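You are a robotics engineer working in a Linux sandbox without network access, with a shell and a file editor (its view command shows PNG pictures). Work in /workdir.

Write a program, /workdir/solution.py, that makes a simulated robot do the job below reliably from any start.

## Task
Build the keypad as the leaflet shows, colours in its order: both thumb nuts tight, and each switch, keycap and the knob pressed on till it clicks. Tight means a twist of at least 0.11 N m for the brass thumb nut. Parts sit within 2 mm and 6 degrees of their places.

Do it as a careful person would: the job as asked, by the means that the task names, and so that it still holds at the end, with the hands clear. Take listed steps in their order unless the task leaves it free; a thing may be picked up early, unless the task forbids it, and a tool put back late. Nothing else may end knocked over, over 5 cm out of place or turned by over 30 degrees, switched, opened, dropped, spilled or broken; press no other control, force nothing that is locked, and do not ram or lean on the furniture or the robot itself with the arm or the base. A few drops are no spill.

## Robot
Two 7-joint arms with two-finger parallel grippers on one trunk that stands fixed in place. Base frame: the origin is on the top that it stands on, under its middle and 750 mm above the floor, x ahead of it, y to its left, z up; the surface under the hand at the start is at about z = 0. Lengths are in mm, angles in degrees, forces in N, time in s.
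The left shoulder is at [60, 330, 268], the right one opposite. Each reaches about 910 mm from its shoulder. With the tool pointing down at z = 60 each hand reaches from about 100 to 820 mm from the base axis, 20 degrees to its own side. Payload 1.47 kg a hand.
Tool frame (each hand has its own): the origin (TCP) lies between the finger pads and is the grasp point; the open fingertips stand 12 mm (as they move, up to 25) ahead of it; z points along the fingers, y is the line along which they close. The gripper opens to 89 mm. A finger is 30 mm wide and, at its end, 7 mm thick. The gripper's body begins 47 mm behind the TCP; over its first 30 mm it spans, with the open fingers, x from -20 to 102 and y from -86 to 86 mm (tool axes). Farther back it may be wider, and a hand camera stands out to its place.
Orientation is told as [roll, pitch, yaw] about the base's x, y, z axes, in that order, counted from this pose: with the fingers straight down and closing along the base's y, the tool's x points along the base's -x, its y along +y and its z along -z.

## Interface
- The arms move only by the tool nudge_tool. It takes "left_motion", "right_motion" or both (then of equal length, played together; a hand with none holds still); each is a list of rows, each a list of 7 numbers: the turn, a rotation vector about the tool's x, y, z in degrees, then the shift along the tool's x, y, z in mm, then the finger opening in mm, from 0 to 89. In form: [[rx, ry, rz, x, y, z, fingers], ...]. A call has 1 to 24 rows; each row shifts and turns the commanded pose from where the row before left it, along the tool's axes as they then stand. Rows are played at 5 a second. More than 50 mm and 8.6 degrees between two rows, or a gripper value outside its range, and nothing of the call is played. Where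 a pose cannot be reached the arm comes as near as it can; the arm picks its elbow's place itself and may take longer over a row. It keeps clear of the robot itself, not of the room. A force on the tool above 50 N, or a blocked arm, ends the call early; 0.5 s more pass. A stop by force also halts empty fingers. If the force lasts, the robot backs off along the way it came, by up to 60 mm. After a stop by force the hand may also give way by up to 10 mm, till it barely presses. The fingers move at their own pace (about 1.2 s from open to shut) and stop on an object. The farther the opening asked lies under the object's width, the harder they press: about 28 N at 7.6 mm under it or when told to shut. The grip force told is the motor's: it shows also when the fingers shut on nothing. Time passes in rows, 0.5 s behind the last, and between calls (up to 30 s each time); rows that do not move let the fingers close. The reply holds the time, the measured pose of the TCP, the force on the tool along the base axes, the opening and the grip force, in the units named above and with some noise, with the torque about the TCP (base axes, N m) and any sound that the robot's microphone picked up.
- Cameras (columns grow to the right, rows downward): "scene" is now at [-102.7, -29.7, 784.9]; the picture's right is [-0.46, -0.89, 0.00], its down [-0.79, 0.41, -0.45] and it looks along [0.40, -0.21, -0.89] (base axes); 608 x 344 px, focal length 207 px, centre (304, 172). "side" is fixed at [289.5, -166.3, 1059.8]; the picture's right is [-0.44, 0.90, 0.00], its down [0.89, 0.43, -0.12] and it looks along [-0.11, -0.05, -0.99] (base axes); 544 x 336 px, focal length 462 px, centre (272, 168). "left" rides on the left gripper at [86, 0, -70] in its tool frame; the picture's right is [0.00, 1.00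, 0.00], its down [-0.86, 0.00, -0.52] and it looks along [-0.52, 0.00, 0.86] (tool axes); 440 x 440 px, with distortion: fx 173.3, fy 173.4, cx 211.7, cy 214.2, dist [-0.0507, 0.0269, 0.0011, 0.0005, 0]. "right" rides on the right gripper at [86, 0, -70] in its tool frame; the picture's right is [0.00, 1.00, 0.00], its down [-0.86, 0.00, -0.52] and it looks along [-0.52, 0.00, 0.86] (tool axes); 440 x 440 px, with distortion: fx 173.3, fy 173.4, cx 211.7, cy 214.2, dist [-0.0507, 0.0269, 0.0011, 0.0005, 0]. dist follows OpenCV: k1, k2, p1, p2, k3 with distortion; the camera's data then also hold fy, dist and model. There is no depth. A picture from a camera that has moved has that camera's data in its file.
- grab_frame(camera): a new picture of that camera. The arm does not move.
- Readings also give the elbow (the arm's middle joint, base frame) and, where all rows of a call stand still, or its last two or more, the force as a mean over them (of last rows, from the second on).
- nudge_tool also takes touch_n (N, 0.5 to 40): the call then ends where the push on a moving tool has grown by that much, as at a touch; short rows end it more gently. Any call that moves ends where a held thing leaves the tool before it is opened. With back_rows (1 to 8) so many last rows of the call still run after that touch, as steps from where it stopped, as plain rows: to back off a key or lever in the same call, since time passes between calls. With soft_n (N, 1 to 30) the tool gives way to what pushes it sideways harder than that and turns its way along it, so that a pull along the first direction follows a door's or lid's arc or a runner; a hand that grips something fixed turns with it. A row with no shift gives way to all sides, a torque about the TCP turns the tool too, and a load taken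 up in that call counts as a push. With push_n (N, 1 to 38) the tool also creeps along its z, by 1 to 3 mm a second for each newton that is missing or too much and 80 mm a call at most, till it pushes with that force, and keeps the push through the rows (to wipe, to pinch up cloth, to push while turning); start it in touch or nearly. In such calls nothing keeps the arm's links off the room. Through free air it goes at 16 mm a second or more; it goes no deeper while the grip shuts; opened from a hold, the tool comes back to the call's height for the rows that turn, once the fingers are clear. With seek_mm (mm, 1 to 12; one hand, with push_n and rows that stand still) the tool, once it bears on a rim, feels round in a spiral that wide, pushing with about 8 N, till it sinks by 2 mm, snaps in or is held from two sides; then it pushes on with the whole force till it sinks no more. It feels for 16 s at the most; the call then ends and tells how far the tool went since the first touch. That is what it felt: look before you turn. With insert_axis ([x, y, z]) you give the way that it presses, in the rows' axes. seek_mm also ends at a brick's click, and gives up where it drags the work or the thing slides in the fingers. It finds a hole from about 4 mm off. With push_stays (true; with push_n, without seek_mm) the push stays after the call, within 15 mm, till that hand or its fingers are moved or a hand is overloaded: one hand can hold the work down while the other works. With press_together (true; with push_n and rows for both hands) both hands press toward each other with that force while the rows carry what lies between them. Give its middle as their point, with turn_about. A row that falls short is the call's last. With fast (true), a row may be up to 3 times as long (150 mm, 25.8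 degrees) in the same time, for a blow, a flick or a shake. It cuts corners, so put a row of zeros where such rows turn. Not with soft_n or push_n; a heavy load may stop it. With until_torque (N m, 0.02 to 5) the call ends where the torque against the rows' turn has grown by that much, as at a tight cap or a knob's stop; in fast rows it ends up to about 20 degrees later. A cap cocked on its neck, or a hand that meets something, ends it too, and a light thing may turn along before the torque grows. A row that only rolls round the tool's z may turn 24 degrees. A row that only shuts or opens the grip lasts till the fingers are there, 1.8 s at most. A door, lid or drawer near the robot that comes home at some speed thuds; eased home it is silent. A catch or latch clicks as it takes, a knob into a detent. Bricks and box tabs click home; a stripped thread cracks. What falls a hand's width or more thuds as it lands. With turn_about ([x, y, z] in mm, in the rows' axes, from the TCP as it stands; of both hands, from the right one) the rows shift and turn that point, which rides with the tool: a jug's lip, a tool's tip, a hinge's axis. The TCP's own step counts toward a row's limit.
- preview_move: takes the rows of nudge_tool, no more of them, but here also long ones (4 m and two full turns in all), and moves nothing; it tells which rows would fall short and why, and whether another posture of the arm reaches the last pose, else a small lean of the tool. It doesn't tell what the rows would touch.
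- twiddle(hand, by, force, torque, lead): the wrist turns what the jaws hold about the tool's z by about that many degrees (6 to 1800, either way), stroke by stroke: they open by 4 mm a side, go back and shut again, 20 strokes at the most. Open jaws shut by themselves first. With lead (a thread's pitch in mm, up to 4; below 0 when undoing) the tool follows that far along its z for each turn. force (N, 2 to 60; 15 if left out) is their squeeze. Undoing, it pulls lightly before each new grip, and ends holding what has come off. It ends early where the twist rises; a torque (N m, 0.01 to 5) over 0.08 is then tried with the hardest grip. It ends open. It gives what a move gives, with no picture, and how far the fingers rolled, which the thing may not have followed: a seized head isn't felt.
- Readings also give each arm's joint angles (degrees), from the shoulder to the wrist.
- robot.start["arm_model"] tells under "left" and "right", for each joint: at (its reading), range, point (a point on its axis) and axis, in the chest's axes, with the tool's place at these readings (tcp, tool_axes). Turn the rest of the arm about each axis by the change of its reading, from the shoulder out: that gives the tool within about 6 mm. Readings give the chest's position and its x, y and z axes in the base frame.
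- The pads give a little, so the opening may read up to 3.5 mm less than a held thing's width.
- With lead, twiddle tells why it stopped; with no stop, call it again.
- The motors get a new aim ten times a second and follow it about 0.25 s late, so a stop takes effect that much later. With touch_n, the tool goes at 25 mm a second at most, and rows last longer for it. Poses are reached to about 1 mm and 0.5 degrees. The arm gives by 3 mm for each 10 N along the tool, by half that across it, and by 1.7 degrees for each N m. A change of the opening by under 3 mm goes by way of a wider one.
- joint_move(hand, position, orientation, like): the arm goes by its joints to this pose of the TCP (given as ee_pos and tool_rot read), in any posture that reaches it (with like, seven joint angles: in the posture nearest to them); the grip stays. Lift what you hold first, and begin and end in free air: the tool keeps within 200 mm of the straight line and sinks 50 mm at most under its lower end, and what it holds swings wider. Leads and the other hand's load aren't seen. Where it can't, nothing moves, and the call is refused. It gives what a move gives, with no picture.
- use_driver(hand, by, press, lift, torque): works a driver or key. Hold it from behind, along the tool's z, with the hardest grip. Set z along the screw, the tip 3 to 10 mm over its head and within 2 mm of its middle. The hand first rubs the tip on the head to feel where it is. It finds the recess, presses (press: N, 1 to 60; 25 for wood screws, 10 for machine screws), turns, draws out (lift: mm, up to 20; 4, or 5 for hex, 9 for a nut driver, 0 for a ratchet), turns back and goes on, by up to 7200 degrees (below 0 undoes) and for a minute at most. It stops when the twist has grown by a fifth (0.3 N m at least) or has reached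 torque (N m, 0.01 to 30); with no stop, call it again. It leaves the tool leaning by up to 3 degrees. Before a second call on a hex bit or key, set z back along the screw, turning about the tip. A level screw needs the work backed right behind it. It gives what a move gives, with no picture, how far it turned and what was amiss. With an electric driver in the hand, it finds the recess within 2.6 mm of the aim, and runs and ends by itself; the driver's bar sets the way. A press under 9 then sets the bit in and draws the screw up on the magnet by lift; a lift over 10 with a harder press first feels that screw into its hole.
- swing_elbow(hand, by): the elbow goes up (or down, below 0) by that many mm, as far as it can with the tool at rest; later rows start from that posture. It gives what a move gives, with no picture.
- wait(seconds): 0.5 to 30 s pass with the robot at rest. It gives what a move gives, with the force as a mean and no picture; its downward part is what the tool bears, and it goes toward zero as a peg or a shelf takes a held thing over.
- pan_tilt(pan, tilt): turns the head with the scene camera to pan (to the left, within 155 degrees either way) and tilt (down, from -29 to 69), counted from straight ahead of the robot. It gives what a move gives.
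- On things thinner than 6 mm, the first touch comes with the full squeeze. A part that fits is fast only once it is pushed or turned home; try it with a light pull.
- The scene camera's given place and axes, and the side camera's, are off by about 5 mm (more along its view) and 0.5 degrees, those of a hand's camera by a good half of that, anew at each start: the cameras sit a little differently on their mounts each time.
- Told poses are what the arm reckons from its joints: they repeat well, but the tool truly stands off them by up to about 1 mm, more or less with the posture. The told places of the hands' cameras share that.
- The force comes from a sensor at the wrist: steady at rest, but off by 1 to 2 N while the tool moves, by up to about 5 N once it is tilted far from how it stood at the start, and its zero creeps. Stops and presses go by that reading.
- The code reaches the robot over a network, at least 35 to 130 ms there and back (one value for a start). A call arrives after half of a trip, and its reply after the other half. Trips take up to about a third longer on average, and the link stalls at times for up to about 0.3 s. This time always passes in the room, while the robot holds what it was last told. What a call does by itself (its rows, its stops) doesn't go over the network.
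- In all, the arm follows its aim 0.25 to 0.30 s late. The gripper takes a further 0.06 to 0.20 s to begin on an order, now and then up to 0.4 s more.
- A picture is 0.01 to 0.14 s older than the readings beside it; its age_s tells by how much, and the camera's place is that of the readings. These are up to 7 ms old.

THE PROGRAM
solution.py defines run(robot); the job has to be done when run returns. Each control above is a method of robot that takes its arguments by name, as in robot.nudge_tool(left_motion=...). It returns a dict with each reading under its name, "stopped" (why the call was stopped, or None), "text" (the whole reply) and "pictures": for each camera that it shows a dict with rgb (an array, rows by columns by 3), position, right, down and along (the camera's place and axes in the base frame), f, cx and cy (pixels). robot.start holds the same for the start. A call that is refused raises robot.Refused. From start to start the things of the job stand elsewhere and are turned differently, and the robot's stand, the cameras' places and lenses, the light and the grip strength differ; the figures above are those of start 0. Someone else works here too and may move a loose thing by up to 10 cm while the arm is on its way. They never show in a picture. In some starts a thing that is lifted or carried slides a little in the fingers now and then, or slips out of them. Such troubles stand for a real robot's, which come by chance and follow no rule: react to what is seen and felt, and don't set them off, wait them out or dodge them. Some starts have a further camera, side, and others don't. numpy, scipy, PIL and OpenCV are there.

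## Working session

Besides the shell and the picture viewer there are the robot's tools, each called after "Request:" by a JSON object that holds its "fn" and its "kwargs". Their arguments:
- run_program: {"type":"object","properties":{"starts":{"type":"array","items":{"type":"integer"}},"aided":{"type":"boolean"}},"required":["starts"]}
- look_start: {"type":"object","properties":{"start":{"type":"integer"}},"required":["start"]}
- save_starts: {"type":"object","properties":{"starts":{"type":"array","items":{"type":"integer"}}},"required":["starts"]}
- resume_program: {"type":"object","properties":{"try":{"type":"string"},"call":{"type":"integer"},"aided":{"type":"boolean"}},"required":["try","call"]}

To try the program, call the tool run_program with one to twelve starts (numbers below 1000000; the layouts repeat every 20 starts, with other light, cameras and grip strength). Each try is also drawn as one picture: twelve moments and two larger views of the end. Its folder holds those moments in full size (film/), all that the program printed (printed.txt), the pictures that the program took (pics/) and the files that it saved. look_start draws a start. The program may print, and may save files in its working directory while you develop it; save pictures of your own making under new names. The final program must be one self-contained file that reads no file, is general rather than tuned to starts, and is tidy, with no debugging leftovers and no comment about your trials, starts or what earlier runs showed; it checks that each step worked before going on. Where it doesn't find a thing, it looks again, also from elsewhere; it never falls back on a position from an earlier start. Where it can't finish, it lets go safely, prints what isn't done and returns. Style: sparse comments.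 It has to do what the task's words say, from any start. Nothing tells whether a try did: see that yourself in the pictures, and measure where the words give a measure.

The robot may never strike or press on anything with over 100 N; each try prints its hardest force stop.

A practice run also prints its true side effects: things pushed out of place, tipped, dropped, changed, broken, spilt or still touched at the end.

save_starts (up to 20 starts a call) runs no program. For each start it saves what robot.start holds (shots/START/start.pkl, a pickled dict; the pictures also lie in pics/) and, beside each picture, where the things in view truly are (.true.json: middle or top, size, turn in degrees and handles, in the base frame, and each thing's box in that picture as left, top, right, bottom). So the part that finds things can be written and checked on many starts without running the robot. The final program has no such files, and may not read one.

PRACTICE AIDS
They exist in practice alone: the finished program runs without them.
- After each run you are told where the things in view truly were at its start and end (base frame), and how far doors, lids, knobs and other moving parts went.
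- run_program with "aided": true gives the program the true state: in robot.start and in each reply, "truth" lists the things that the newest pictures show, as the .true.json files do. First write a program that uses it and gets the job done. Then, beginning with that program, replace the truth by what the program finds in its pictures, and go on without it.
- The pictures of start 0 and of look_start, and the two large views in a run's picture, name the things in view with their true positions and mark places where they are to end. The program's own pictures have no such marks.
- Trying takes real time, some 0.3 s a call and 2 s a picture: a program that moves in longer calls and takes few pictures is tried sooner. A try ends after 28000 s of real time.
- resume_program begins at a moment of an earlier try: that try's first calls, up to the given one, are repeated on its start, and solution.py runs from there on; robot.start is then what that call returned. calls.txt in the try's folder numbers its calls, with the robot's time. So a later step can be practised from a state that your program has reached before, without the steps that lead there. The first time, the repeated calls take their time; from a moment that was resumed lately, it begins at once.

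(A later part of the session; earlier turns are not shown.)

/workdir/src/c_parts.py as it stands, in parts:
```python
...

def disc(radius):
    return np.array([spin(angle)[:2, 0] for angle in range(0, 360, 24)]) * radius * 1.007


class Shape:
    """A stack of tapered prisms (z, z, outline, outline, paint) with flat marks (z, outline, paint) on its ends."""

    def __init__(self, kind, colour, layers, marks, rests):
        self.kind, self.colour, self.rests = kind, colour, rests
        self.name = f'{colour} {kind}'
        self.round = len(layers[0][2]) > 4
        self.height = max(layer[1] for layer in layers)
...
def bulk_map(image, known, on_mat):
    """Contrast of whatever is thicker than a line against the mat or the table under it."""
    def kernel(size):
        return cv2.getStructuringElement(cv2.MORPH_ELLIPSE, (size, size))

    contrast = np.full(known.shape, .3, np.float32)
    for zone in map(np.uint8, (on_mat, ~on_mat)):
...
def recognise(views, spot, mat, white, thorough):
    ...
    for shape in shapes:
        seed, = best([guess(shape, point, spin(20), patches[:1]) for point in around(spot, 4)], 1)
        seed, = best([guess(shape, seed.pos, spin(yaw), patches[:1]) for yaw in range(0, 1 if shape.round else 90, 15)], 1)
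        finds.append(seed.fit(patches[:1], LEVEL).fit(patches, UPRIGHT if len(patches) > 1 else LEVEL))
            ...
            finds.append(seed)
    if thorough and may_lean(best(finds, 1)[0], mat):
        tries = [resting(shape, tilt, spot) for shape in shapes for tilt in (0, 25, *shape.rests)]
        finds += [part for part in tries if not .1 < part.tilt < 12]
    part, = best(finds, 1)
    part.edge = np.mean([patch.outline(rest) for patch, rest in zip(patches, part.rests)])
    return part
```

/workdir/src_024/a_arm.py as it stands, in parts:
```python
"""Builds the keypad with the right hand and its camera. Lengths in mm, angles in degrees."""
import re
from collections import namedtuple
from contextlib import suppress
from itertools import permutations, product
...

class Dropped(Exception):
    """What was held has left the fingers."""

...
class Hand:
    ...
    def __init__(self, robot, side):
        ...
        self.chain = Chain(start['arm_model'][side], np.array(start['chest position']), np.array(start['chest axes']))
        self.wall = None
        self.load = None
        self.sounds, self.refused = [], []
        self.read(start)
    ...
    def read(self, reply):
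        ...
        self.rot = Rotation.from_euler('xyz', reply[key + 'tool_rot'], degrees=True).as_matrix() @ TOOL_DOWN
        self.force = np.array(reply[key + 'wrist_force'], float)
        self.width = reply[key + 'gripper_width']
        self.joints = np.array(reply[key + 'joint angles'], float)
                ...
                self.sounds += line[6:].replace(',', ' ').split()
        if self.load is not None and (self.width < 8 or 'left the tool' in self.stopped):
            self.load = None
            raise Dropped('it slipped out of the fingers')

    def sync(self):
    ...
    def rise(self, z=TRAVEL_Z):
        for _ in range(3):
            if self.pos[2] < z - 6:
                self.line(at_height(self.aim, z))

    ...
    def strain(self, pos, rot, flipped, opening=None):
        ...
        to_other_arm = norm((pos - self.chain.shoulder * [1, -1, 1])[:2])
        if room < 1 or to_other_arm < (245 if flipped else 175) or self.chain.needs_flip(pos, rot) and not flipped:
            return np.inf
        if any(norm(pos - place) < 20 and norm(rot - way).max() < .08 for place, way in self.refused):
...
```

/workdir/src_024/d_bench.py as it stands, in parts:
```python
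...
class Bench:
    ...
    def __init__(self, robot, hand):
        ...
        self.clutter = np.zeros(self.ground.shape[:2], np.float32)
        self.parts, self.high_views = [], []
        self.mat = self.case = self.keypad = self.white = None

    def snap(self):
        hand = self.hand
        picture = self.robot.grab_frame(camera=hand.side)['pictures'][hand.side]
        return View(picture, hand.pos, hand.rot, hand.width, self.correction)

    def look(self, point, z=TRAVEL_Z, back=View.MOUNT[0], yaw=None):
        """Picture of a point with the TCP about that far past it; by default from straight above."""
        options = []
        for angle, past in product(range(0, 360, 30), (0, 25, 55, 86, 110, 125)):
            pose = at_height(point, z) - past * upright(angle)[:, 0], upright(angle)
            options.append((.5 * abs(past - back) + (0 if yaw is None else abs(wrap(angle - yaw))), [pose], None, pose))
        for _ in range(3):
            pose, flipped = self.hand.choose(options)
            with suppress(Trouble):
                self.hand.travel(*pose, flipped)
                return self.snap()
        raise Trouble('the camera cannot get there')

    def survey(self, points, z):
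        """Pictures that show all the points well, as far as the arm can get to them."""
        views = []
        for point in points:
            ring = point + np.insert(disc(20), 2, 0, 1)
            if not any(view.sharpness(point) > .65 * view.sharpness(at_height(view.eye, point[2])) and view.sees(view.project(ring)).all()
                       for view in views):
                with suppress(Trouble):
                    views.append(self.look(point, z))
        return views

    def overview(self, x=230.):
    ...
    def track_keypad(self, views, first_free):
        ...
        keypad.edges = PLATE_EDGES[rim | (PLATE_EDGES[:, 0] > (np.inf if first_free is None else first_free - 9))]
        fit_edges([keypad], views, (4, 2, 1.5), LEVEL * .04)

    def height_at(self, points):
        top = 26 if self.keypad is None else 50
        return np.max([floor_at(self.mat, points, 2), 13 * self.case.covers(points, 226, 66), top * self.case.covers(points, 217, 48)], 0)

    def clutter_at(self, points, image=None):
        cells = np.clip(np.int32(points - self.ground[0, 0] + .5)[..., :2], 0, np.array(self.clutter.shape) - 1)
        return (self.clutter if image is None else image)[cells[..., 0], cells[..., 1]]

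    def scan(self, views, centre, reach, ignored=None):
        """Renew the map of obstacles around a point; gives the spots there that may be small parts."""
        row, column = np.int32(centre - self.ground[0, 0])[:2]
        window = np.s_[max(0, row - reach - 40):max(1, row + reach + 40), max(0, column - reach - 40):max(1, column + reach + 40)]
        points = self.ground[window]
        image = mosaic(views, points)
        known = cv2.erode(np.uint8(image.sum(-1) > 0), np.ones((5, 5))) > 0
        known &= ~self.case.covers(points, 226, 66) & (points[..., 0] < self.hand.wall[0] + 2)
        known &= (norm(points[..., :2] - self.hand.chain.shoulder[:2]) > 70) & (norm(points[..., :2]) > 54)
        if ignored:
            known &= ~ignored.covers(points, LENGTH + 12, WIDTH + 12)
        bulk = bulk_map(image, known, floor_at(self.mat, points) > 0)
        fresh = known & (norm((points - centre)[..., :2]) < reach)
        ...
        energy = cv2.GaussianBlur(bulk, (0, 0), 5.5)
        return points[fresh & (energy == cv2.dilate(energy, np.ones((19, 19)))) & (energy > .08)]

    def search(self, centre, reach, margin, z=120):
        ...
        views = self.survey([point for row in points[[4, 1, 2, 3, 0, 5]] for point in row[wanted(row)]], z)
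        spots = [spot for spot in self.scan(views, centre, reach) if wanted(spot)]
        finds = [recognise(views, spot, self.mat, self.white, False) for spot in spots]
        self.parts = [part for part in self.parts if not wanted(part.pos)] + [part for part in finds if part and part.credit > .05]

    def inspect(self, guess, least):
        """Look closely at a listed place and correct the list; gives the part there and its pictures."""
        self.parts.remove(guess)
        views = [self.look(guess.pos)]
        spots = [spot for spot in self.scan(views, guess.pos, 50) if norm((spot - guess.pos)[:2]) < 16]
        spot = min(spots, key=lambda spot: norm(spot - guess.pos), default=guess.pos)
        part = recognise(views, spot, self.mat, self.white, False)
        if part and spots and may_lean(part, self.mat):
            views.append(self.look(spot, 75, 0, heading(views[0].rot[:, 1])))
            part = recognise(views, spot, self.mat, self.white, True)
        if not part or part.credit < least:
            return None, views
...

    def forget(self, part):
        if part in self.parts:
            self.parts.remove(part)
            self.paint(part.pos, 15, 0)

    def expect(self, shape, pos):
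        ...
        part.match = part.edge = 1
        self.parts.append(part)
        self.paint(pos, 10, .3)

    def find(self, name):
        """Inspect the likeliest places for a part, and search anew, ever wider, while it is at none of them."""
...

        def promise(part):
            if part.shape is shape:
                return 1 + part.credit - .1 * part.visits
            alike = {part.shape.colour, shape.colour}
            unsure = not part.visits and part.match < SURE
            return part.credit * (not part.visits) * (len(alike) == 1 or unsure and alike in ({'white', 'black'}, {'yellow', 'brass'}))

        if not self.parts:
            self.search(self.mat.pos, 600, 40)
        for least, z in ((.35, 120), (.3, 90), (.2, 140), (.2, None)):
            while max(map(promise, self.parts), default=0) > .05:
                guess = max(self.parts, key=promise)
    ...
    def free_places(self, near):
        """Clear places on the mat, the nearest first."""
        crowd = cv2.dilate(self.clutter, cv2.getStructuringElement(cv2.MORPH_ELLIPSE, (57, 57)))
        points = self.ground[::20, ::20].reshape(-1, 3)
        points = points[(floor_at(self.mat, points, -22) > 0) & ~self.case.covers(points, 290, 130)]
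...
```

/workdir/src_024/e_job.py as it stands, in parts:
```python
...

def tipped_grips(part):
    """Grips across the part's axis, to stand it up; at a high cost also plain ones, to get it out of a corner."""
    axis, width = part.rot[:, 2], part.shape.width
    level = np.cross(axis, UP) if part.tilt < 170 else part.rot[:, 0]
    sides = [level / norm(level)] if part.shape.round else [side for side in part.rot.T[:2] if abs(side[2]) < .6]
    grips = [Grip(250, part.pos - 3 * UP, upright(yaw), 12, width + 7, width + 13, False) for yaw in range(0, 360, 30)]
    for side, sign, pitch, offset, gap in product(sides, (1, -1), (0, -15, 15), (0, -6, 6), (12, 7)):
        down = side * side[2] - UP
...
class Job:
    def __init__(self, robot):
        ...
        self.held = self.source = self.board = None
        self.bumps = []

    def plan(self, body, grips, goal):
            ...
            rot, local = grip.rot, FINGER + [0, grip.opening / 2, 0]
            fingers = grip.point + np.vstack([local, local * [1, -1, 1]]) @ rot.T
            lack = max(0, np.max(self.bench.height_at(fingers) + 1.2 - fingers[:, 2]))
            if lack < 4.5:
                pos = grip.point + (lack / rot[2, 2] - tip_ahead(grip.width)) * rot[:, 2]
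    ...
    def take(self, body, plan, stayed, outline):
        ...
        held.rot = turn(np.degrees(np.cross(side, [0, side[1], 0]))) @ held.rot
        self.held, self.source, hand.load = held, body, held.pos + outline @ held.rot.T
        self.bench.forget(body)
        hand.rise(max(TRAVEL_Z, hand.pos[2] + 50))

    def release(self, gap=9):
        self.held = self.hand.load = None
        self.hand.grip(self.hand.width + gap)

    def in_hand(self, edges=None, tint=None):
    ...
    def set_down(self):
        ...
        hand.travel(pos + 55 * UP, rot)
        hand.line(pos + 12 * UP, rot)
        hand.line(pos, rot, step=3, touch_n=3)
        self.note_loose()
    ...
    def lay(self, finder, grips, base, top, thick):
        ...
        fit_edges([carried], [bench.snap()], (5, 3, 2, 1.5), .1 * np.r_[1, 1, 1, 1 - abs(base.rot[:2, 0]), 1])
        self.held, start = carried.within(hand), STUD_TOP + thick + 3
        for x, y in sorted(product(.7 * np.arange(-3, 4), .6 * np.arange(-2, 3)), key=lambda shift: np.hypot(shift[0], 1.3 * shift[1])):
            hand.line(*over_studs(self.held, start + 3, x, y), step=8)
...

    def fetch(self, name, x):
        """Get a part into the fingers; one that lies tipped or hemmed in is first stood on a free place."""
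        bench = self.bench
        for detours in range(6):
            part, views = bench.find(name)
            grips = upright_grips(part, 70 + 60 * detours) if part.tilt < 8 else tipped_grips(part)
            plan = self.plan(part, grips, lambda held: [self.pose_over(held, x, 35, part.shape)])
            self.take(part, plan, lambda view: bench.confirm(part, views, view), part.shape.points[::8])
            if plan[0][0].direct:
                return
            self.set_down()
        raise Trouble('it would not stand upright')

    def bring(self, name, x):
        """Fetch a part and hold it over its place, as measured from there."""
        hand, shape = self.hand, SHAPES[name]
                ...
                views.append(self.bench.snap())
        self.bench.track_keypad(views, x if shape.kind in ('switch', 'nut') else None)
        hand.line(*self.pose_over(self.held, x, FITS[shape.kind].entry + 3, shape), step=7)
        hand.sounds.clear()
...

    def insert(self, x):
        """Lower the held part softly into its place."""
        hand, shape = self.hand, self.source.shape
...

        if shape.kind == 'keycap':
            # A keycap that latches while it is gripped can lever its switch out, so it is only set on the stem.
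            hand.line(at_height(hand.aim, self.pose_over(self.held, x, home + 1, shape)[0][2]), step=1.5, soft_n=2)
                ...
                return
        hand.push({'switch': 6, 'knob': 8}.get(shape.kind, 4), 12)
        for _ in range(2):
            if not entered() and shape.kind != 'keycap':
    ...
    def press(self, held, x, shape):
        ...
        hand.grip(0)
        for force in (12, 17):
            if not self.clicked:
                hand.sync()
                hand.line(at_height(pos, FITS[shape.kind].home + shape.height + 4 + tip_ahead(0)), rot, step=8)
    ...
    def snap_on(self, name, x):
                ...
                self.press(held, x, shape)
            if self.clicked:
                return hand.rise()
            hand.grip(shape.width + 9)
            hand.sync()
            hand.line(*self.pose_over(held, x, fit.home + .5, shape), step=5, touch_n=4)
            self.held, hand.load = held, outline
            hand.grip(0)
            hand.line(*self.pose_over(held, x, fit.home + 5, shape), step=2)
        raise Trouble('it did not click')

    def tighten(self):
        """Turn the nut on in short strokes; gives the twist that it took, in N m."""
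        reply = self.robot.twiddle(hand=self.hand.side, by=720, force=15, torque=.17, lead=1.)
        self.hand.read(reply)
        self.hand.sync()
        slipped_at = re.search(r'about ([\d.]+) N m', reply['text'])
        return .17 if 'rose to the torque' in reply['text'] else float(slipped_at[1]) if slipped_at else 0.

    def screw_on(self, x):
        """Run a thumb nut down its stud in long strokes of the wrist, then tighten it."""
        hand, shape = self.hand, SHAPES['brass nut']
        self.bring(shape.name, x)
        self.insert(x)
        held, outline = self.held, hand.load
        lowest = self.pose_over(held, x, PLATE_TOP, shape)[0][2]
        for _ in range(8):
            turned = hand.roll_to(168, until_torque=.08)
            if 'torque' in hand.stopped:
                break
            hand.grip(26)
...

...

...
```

View /workdir/tmp/a.png

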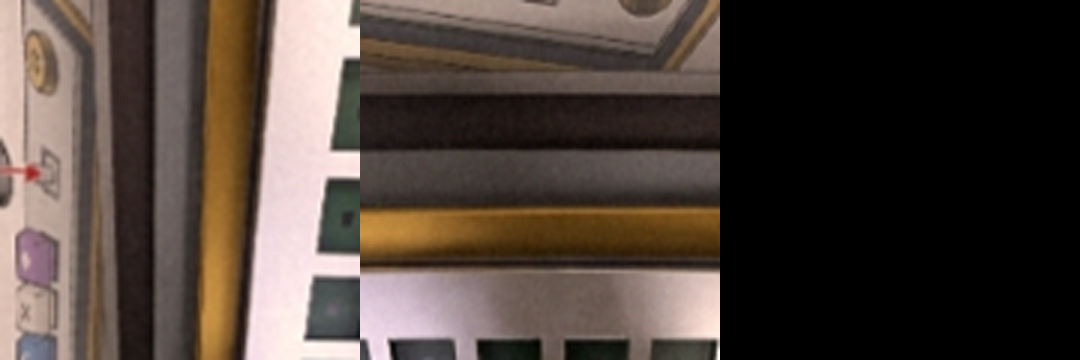

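```bash
cd /workdir; python3 - <<'E'
from ed import *
sub(A,[('''class Dropped(Exception):
    """What was held has left the fingers."""''','''class Slipped(Exception):
    """What was held has left the fingers, or all but."""'''),
("""        self.wall = None
        self.load = None
""","""        self.wall = None
        self.carry(None)
"""),
("""        self.force = np.array(reply[key + 'wrist_force'], float)
""","""        self.twist = reply[key + 'torque'][2]
"""),
("""        if self.load is not None and (self.width < 8 or 'left the tool' in self.stopped):
            self.load = None
            raise Dropped('it slipped out of the fingers')
""","""        if self.firm and (self.width < 8 or 'left the tool' in self.stopped):
            self.firm = False
            raise Slipped('it slipped in the fingers')

    def carry(self, outline):
        \"\"\"Note what the fingers hold, as points in the tool's axes.\"\"\"
        self.load, self.firm = outline, outline is not None
"""),
("""        if room < 1 or to_other_arm < (245 if flipped else 175) or self.chain.needs_flip(pos, rot) and not flipped:
""","""        if room < 1 or pos[0] < 30 or to_other_arm < (245 if flipped else 175) or self.chain.needs_flip(pos, rot) and not flipped:
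"""),
])
sub(C,[("""for point in around(spot, 4)], 1)
        if seed.fit""","""for point in around(spot, 6)], 1)
        if seed.fit"""),
("""    if thorough and may_lean(best(finds, 1)[0], mat):
""","""    part, = best(finds, 1)
    if thorough and (may_lean(part, mat) or part.shape.kind == 'nut'):
"""),
("""def disc(radius):
    return np.array([spin(angle)[:2, 0] for angle in range(0, 360, 24)]) * radius * 1.007
""","""def disc(radius):
    return np.array([spin(angle)[:2, 0] for angle in range(0, 360, 24)]) * radius * 1.007


def ring(point, radius):
    return point + np.insert(disc(radius), 2, 0, 1)


def kernel(size):
    return cv2.getStructuringElement(cv2.MORPH_ELLIPSE, (size, size))
"""),
("""    def kernel(size):
        return cv2.getStructuringElement(cv2.MORPH_ELLIPSE, (size, size))

""",""),
])
sub(D,[("""        self.parts, self.high_views = [], []
        self.mat = self.case = self.keypad = self.white = None
""","""        self.parts, self.high_views, self.handled = [], [], set()
        self.mat = self.case = self.keypad = self.white = self.portrait = None
        self.tops = {-STUD: 42, STUD: 42, ENCODER: 46}
"""),
("""            ring = point + np.insert(disc(20), 2, 0, 1)
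            if not any(view.sharpness(point) > .65 * view.sharpness(at_height(view.eye, point[2])) and view.sees(view.project(ring)).all()
                       for view in views):
""","""            if not any(view.sharpness(point) > .65 * view.sharpness(at_height(view.eye, point[2]))
                       and view.sees(view.project(ring(point, 20))).all() for view in views):
"""),
("""        fit_edges([keypad], views, (4, 2, 1.5), LEVEL * .04)
""","""        fit_edges([keypad], views, (4, 2, 1.5), LEVEL * .04)
        self.case.pos, self.case.rot = at_height(keypad.pos, SLAB_Z), keypad.rot

    def portray_keypad(self):
        self.portrait = self.look(self.keypad.pos, 130, 70, self.keypad.yaw + 90)

    def stray(self):
        \"\"\"Where something has come to lie on the keypad or right beside it since its portrait; None if nothing has.\"\"\"
        hand, pose = self.hand, (self.portrait.pos, self.portrait.rot)
        hand.travel(*pose, hand.choose([(0, [pose], None, None)])[1])
        points = grid(self.keypad.at(-130, -46, 0), *self.keypad.rot.T[:2], (260, 100))
        old, new = (mosaic([view], points) for view in (self.portrait, self.snap()))
        change = np.maximum(new - cv2.dilate(old, kernel(3)), 0) + np.minimum(new - cv2.erode(old, kernel(3)), 0)
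        change = norm(change - .5 * change.mean(-1, keepdims=True)) / ((old + new).mean(-1) / 2 + 30)
        known = cv2.erode(np.uint8((old.sum(-1) > 0) & (new.sum(-1) > 0)), kernel(5))
        energy = cv2.GaussianBlur(np.minimum(change, .3) * known, (0, 0), 5)
        peak = np.unravel_index(energy.argmax(), energy.shape)
        ray = points[peak] + np.linspace(.2, -.2, 80)[:, None] * (self.portrait.eye - points[peak])
        place = ray[np.argmax(ray[:, 2] < self.height_at(ray) + 7)]
        self.energy = energy[peak]
        return place if energy[peak] > .06 and self.keypad.covers(place - 6 * self.keypad.rot[:, 1], 240, 92) else None
"""),
("""        top = 26 if self.keypad is None else 50
        return np.max([floor_at(self.mat, points, 2), 13 * self.case.covers(points, 226, 66), top * self.case.covers(points, 217, 48)], 0)
""","""        case = self.case
        layers = [floor_at(self.mat, points, 2), 13 * case.covers(points, 226, 66), (31 if self.keypad else 26) * case.covers(points, 217, 48)]
        return np.max(layers + [top * case.covers(points - x * case.rot[:, 0], 19, 19) for x, top in self.tops.items()], 0)
"""),
("""gives the spots there that may be small parts.\"\"\"""","""gives the spots that may be small parts, and how much each stands out.\"\"\""""),
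("""        return points[fresh & (energy == cv2.dilate(energy, np.ones((19, 19)))) & (energy > .08)]
""","""        peaks = fresh & (energy == cv2.dilate(energy, np.ones((19, 19)))) & (energy > .08)
        return [(spot, peak - np.percentile(self.clutter_at(ring(spot, 17)), 75)) for spot, peak in zip(points[peaks], energy[peaks])]
"""),
("""        spots = [spot for spot in self.scan(views, centre, reach) if wanted(spot)]
        finds = [recognise(views, spot, self.mat, self.white, False) for spot in spots]
        self.parts = [part for part in self.parts if not wanted(part.pos)] + [part for part in finds if part and part.credit > .05]
""","""        self.parts = [part for part in self.parts if not wanted(part.pos)]
        for spot, contrast in self.scan(views, centre, reach):
            part = wanted(spot) and recognise(views, spot, self.mat, self.white, False)
            if part:
                part.contrast, part.pos = contrast, part.pos if part.credit > .35 else spot
                self.parts.append(part)
"""),
("""        spots = [spot for spot in self.scan(views, guess.pos, 50) if norm((spot - guess.pos)[:2]) < 16]
""","""        spots = [spot for spot, contrast in self.scan(views, guess.pos, 50) if norm((spot - guess.pos)[:2]) < 16 and contrast > .03]
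"""),
("""        if part and spots and may_lean(part, self.mat):
            views.append(self.look(spot, 75, 0, heading(views[0].rot[:, 1])))
            part = recognise(views, spot, self.mat, self.white, True)
""","""        if part and spots and (may_lean(part, self.mat) or part.shape.kind == 'nut' and part.shape in self.handled):
            yaw = heading(views[0].rot[:, 1]) - 90
            views = [self.look(spot, 56, back, None if turned is None else yaw + turned) for back, turned in ((86, None), (25, 90), (10, 200))]
            part = recognise(views, spot, self.mat, self.white, True)
"""),
("""        self.parts.append(part)
        self.paint(pos, 10, .3)
""","""        self.parts.append(part)
        self.handled.add(shape)
        self.paint(pos, 10, .3)
"""),
("""        crowd = cv2.dilate(self.clutter, cv2.getStructuringElement(cv2.MORPH_ELLIPSE, (57, 57)))
""","""        crowd = cv2.dilate(self.clutter, kernel(57))
"""),
])
between(D,"    def look(","    def survey(",'''    def look(self, point, z=TRAVEL_Z, back=View.MOUNT[0], yaw=None):
        """Picture of a point with the TCP about that far past it; by default from straight above."""
        hand, options = self.hand, []
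        for angle, past in product(range(0, 360, 30), (0, 25, 55, 86, 110, 125)):
            rot = upright(angle)
            pos = at_height(point, z) - past * rot[:, 0]
            if z < TRAVEL_Z:
                known = past < 30 or floor_at(self.mat, pos, -10)
                pos[2] = max(z, self.height_at(np.vstack([ring(pos, 12), ring(pos, 30), ring(pos, 50)])).max() + 34, 0 if known else 80)
            poses = [(at_height(pos, max(pos[2], TRAVEL_Z)), rot), (pos, rot)]
            cost = .5 * abs(past - back) + pos[2] - z + (0 if yaw is None else abs(wrap(angle - yaw)))
            options.append((cost, poses[:1 + (z < TRAVEL_Z)], None, poses))
        for _ in range(3):
            (above, (pos, rot)), flipped = hand.choose(options)
            with suppress(Trouble):
                hand.travel(*above, flipped)
                if pos[2] < TRAVEL_Z:
                    hand.line(pos, step=12)
                view = self.snap()
                hand.rise()
                return view
        raise Trouble('the camera cannot get there')

''')
between(D,"        def promise(part):","        if not self.parts:",'''        def promise(part):
            if part.shape is shape and part.credit > least:
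                return 1 + part.credit - .1 * part.visits
            if part.visits or part.shape is BLOCK:
                return 0
            alike = {part.shape.colour, shape.colour}
            if part.credit > SURE:
                return .06 * (len(alike) == 1)
            return max(part.contrast, part.credit / 3) * (len(alike) == 1 or alike in ({'white', 'black'}, {'yellow', 'brass'}) or least < .25)

''')

sub(E,[("""def tipped_grips(part):
    \"\"\"Grips across the part's axis, to stand it up; at a high cost also plain ones, to get it out of a corner.\"\"\"
""","""def rough_grips(part, cost=0):
    \"\"\"Wide grips from above, only to get a part to a free place.\"\"\"
    return [Grip(cost + 2 * abs(offset) + 20 - gap, part.pos + rot @ [offset, 0, 3], rot, 11, part.shape.width + 9, part.shape.width + gap, False)
            for rot in map(upright, range(0, 360, 30)) for offset, gap in product((0, 6, -6, 11, -11), (20, 13))]


def tipped_grips(part):
    \"\"\"Grips across the part's axis, to stand it up.\"\"\"
"""),
("""    grips = [Grip(250, part.pos - 3 * UP, upright(yaw), 12, width + 7, width + 13, False) for yaw in range(0, 360, 30)]
""","""    grips = rough_grips(part, 250)
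"""),
("""        self.bumps = []
""","""        self.bumps, self.slides, self.lost = [], Counter(), False
"""),
("""            fingers = grip.point + np.vstack([local, local * [1, -1, 1]]) @ rot.T
            lack = max(0, np.max(self.bench.height_at(fingers) + 1.2 - fingers[:, 2]))
""","""            sweep = grip.point + np.vstack([local * [1, share, 1] for share in (1, -1, .5, -.5, 0)]) @ rot.T
            fingers, lack = sweep[:2 * len(local)], max(0, np.max(self.bench.height_at(sweep) + 1.2 - sweep[:, 2]))
"""),
("""        self.held, self.source, hand.load = held, body, held.pos + outline @ held.rot.T
""","""        self.held, self.source = held, body
        hand.carry(held.pos + outline @ held.rot.T)
"""),
("""    def release(self, gap=9):
        self.held = self.hand.load = None
        self.hand.grip(self.hand.width + gap)
""","""    def part_with(self):
        self.held = None
        self.hand.carry(None)

    def release(self, gap=9):
        self.part_with()
        self.hand.grip(self.hand.width + gap)
"""),
("""        hand.line(pos + 12 * UP, rot)
""","""        hand.line(pos + 12 * UP, rot, step=5, touch_n=7)
"""),
("""        self.held, start = carried.within(hand), STUD_TOP + thick + 3
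""","""        if carried.match < .5 or abs(carried.pos[2] - 65) > 3:
            raise Trouble('it has slid in the fingers')
        self.held, start = carried.within(hand), STUD_TOP + thick + 3
"""),
("""        bench = self.bench
        for detours in range(6):
""","""        bench = self.bench
        if self.lost:
            self.clear_keypad(SHAPES[name])
        bench.portray_keypad()
        for detours in range(6):
"""),
("""    def fetch(self, name, x):
""","""    def clear_keypad(self, shape):
        \"\"\"If the part that was lost lies on the keypad, move it to a free place.\"\"\"
        place = self.bench.stray()
        if place is not None and sum(norm((pos - place)[:2]) < 20 for pos, _ in self.bumps) < 4:
            part = Part(shape, place, np.eye(3))
            self.take(part, self.plan(part, rough_grips(part), None), lambda view: True, shape.points[::8])
            self.bench.tidy(place)
            self.set_down()
        self.lost = False

    def fetch(self, name, x):
"""),
("""            if plan[0][0].direct:
                return
""","""            bench.portrait.hide(part.pos + 14 * Patch.BALL)
            if plan[0][0].direct:
                return
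"""),
("""        self.bench.track_keypad(views, x if shape.kind in ('switch', 'nut') else None)
""","""        if self.slides[name] < 3 and abs(self.slide_in(views)) > 2.2:
            self.slides[name] += 1
            raise Trouble('it has slid in the fingers')
        self.bench.track_keypad(views, x if shape.kind in ('switch', 'nut') else None)
"""),
("""    def bring(self, name, x):
""","""    def slide_in(self, views):
        \"\"\"How far from its place between the fingers the held part shows in these pictures.\"\"\"
        held = self.held
        patches = [Patch(view, view.pos + view.rot @ held.pos, self.bench.mat, 22) for view in views]

        def cost(shift):
            return sum(Part(self.source.shape, view.pos + view.rot @ (held.pos + [shift, 0, 0]), view.rot @ held.rot).rate([patch]).cost
                       for view, patch in zip(views, patches))

        return min(np.arange(-8, 8.1, .5), key=cost)

    def bring(self, name, x):
"""),
("""    def insert(self, x):
""","""    def insert(self, x, again=False):
"""),
("""        if shape.kind == 'keycap':
""","""        if shape.kind == 'keycap' and not again:
"""),
("""        hand.push({'switch': 6, 'knob': 8}.get(shape.kind, 4), 12)
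""","""        hand.push({'switch': 6, 'knob': 8}.get(shape.kind, 4 + 2 * again), 12)
"""),
("""        for force in (12, 17):
            if not self.clicked:
""","""        for force in (12, 15):
            if not self.clicked and (force == 12 or not hand.sounds):
"""),
("""        for _ in range(3):
            self.insert(x)
""","""        for tries in range(4):
            self.insert(x, tries > 0)
"""),
("""            if self.clicked:
                return hand.rise()
""","""            if self.clicked:
                self.bench.tops[x] = fit.home + shape.height
                return hand.rise()
"""),
("""            self.held, hand.load = held, outline
            hand.grip(0)
""","""            self.held = held
            hand.carry(outline)
            hand.grip(0)
"""),
("""        if self.held and self.hand.load is None:
            self.note_loose()
            self.held = None
        self.hand.sync()
        self.hand.rise()
""","""        hand = self.hand
        hand.sync()
        if self.held:
            hand.firm = False
            hand.grip(0)
            if hand.width < 1:
                self.note_loose()
                self.part_with()
                self.lost = isinstance(self.source, Part)
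        hand.rise()
"""),
("(Trouble, Dropped, self.robot.Refused) as","(Trouble, Slipped, self.robot.Refused) as"),
("suppress(Trouble, Dropped, ","suppress(Trouble, "),
])
between(E,"    def tighten(self):","    # ------------------------------------------------------------ the whole job",'''    def tighten(self):
        """Turn the seated nut on in small steps; gives the greatest twist that it took, in N m."""
        hand = self.hand
        hand.grip(26)
        hand.roll_to(min(hand.joints[6], 60))
        hand.stay(2)
        idle, twist = hand.twist, 0
        hand.grip(0)
        for _ in range(10):
            hand.roll_to(hand.joints[6] + 8)
            twist = max(twist, abs(hand.twist - idle))
            if twist > .15:
                break
        return twist

    def screw_on(self, x):
        """Run a thumb nut down its stud in long strokes of the wrist, then tighten it."""
        hand, shape = self.hand, SHAPES['brass nut']
        self.bring(shape.name, x)
        self.insert(x)
        held, outline = self.held, hand.load
        self.part_with()
        lowest, twist = self.pose_over(held, x, PLATE_TOP, shape)[0][2], 0
        for _ in range(12):
            turned = hand.roll_to(168, until_torque=.08)
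            if 'torque' in hand.stopped:
                twist = self.tighten()
                if twist > .12:
                    break
            hand.grip(26)
            hand.line(at_height(hand.aim, max(lowest, hand.aim[2] - turned / 360)))
            hand.roll_to(-168)
            hand.grip(0)
        if twist <= .12 and hand.line(hand.aim + 12 * UP, step=2, touch_n=4):
            self.held = held
            hand.carry(outline)
            raise Trouble('it did not take the thread')
        hand.grip(26)
        hand.rise()
        if twist <= .12:
            raise Stuck('it does not get tight')

''')
sub(A,[("import re\nfrom collections import namedtuple\n","from collections import Counter, namedtuple\n")])
sub(D,[("""    def forget(self, part):
        if part in self.parts:
            self.parts.remove(part)
            self.paint(part.pos, 15, 0)
""","""    def forget(self, body):
        \"\"\"Strike what has been lifted from the list and the map.\"\"\"
        if isinstance(body, Part):
            self.parts = [part for part in self.parts if part is not body]
            self.paint(body.pos, 15, 0)
""")])
sub(E,[("""            self.bench.tidy(place)
""","")])
E
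cat fake.py; grep -n "force\b" src/*.py | head; python3 - <<'E'
from tools import *
L=data(24,47); print([l['w'] for l in L if 646<l['clock']<700][:5])
E
```

```text
import os; os.environ['OMP_NUM_THREADS']=os.environ['OPENBLAS_NUM_THREADS']='1'
from vt import *
import sys, multiprocessing as mp, traceback
S=lib(*ALL); globals().update(S); NS=S['Job'].plan.__globals__
class Ref(Exception): pass
class Fake:
    Refused=Ref
    def __init__(s,i):
        s.start=dict(start(i),text=''); st=s.start; s.h={}
        for side in ('left','right'):
            h=Hand(s,side); s.h[side]=dict(pos=h.pos,rot=h.rot,q=h.joints,w=89.,ch=h.chain)
        s.job=None; s.n=0; s.grab=13.5; s.warn=[]; s.rolled=0
    def reply(s,text='',stopped=None):
        s.n+=1; r={'text':text,'stopped':stopped}
        for k,h in s.h.items():
            r.update({k+'_ee_pos':h['pos'],k+'_tool_rot':Rotation.from_matrix(h['rot']@TOOL_DOWN).as_euler('xyz',degrees=True),k+'_wrist_force':[0,0,0],k+'_gripper_width':h['w'],k+'_joint angles':h['q']})
        return r
    def nudge_tool(s,left_motion=None,right_motion=None,**o):
        h=s.h['left' if left_motion else 'right']; rows=left_motion or right_motion; assert 1<=len(rows)<=24; text=''; stop=None
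        for r in rows:
            assert 0<=r[6]<=89 and norm(r[3:6])<=50 and (norm(r[:3])<=8.6 or abs(r[2])<=24 and r[0]==r[1]==0),r
            h['pos']=h['pos']+h['rot']@r[3:6]; h['rot']=h['rot']@turn(r[:3]); h['w']=max(r[6],s.grab)
            if right_motion and any(r[:6]):
                q=h['ch'].solve(h['pos'],h['rot'],h['q'])
                if q is None: s.warn.append(('stall',h['pos'].round().tolist(),h['q'].round().tolist()))
                else: h['q']=q
        if 'until_torque' in o:
            s.rolled+=1
            if s.rolled%6==0: stop='torque'
        j=s.job
        if o.get('push_n',0)>1:
            if j.held is not None:
                h['pos']=h['pos']+UP*(FITS[j.source.shape.kind].home-j.foot_height())
                if j.source.shape.kind!='keycap': text='heard: snap'
            elif o['push_n']>10: text='heard: snap'
        return s.reply(text,stop)
    def joint_move(s,hand,position,orientation,like):
        h=s.h[hand]; h['pos']=np.array(position); h['rot']=Rotation.from_euler('xyz',orientation,degrees=True).as_matrix()@TOOL_DOWN; h['q']=np.array(like); return s.reply()
    def twiddle(s,**k): return s.reply('rose to the torque')
def one(i):
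    R=Fake(i); job=R.job=Job(R); b=job.bench; T=truth(i); out=[]
    yp=[t for t in T if t['name']=='switch plate'][0]['centre'][1]
    def body(t,dz=0):
        rot=spin(t['yaw'])@turn([0,t['tilt'],0]); return np.array(t['centre'])+[0,0,dz],rot
    parts=[]
    for t in T:
        n=short(t['name'])
        if n in SHAPES and not any(p.shape.name==n and norm(p.pos-t['centre'])<5 for p in parts): parts.append(Part(SHAPES[n],*body(t)))
    if not any(p.shape.kind=='knob' for p in parts): parts.append(Part(SHAPES['black knob'],[326,yp+125-320,14],np.eye(3)))
    def explore():
        b.overview(); b.case=Body([293.1,yp+125,22.8],spin(-90)); b.mat=Body([250.9,yp+125,6],spin(-90)); job.hand.wall=b.mat.at(-130,94,0)
        for p in parts: b.paint(p.pos,9,.3)
        for a in (180,270,0,60): b.look(b.case.pos,105,0,-90+a)
    b.explore=explore; b.read_leaflet=lambda:('green','red','yellow','blue','white','purple'); b.snap=lambda:type('V',(),dict(sharpness=lambda s,p:0,eye=np.ones(3),sees=lambda s,p:np.zeros(1),project=lambda s,p:0))()
    def locate_long(f):
        if f is find_board:
            t=[t for t in T if t['name']=='circuit board'][0]; o=Body(np.array(t['centre'])-[0,0,8],spin(t['yaw'])); R.grab=11.5
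        else: o=Body([199,yp,21],spin(-90)); R.grab=42
        b.measure([o]); o.match=1; return o,[]
    NS['fit_edges']=lambda *a:None
    b.locate_long=locate_long; b.scan=lambda *a:None; b.refit=b.confirm=lambda *a:True; b.track_keypad=lambda *a:None
    def find(name):
        c=[p for p in b.parts+parts if p.shape.name==name]
        if not c: c=[Part(SHAPES[name],[250,yp+350,6+SHAPES[name].height/2],np.eye(3))]; parts.append(c[0])
        p=c[0]
        if p in parts: parts.remove(p); b.parts.append(p)
        elif not p.visits: p.pos[2]=6+p.shape.height/2; out.append('shift '+name)
        p.visits+=1
        b.look(p.pos); R.grab=FITS[p.shape.kind].width; return p,[]
    b.find=find
    fold=job.hand.fold; job.hand.fold=lambda f:(out.append('fold'),fold(f))[1]
    NS['print']=lambda s:out.append(s)
    try: undone=job.build(); job.withdraw()
    except Exception: undone=traceback.format_exc()[-600:]
    return i,R.n,undone,out,R.warn[:2]
if __name__=='__main__':
    with mp.Pool(2) as P:
        for r in P.imap(one,map(int,sys.argv[1:]) if sys.argv[1:] else range(20)): print(*r)
src/a_arm.py:192:    def push(self, force, count, **options):
src/a_arm.py:193:        self.stay(count, push_n=force, **(options or {'soft_n': 1}))
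src/e_job.py:316:        for force in (12, 15):
src/e_job.py:317:            if not self.clicked and (force == 12 or not hand.sounds):
src/e_job.py:321:                hand.push(force, 6)
[0.0, 0.0, 0.0, 0.0, 0.0]
```

```bash
cd /workdir; ls; wc -l src/*.py exp/dbg.py fake.py
```

```text
__pycache__
build.sh
ed.py
exp
fake.py
kin.py
lg.sh
lg1.sh
meas.py
mk.sh
mkcases.py
mkcases2.py
pics
runs
shots
solution.py
src
src_0223
src_024
start0
t1.py
t10.py
t11.py
t12.py
t13.py
t14.py
t15.py
t16.py
t17.py
t18.py
t19.py
t2.py
t20.py
t21.py
t22.py
t23.py
t24.py
t25.py
t26.py
t27.py
t28.py
t29.py
t3.py
t4.py
t5.py
t6.py
t7.py
t8.py
t9.py
tmp
tools.py
vt.py
  327 src/a_arm.py
  265 src/b_view.py
  302 src/c_parts.py
  295 src/d_bench.py
  442 src/e_job.py
    7 src/f_run.py
   82 exp/dbg.py
   78 fake.py
 1798 total
```

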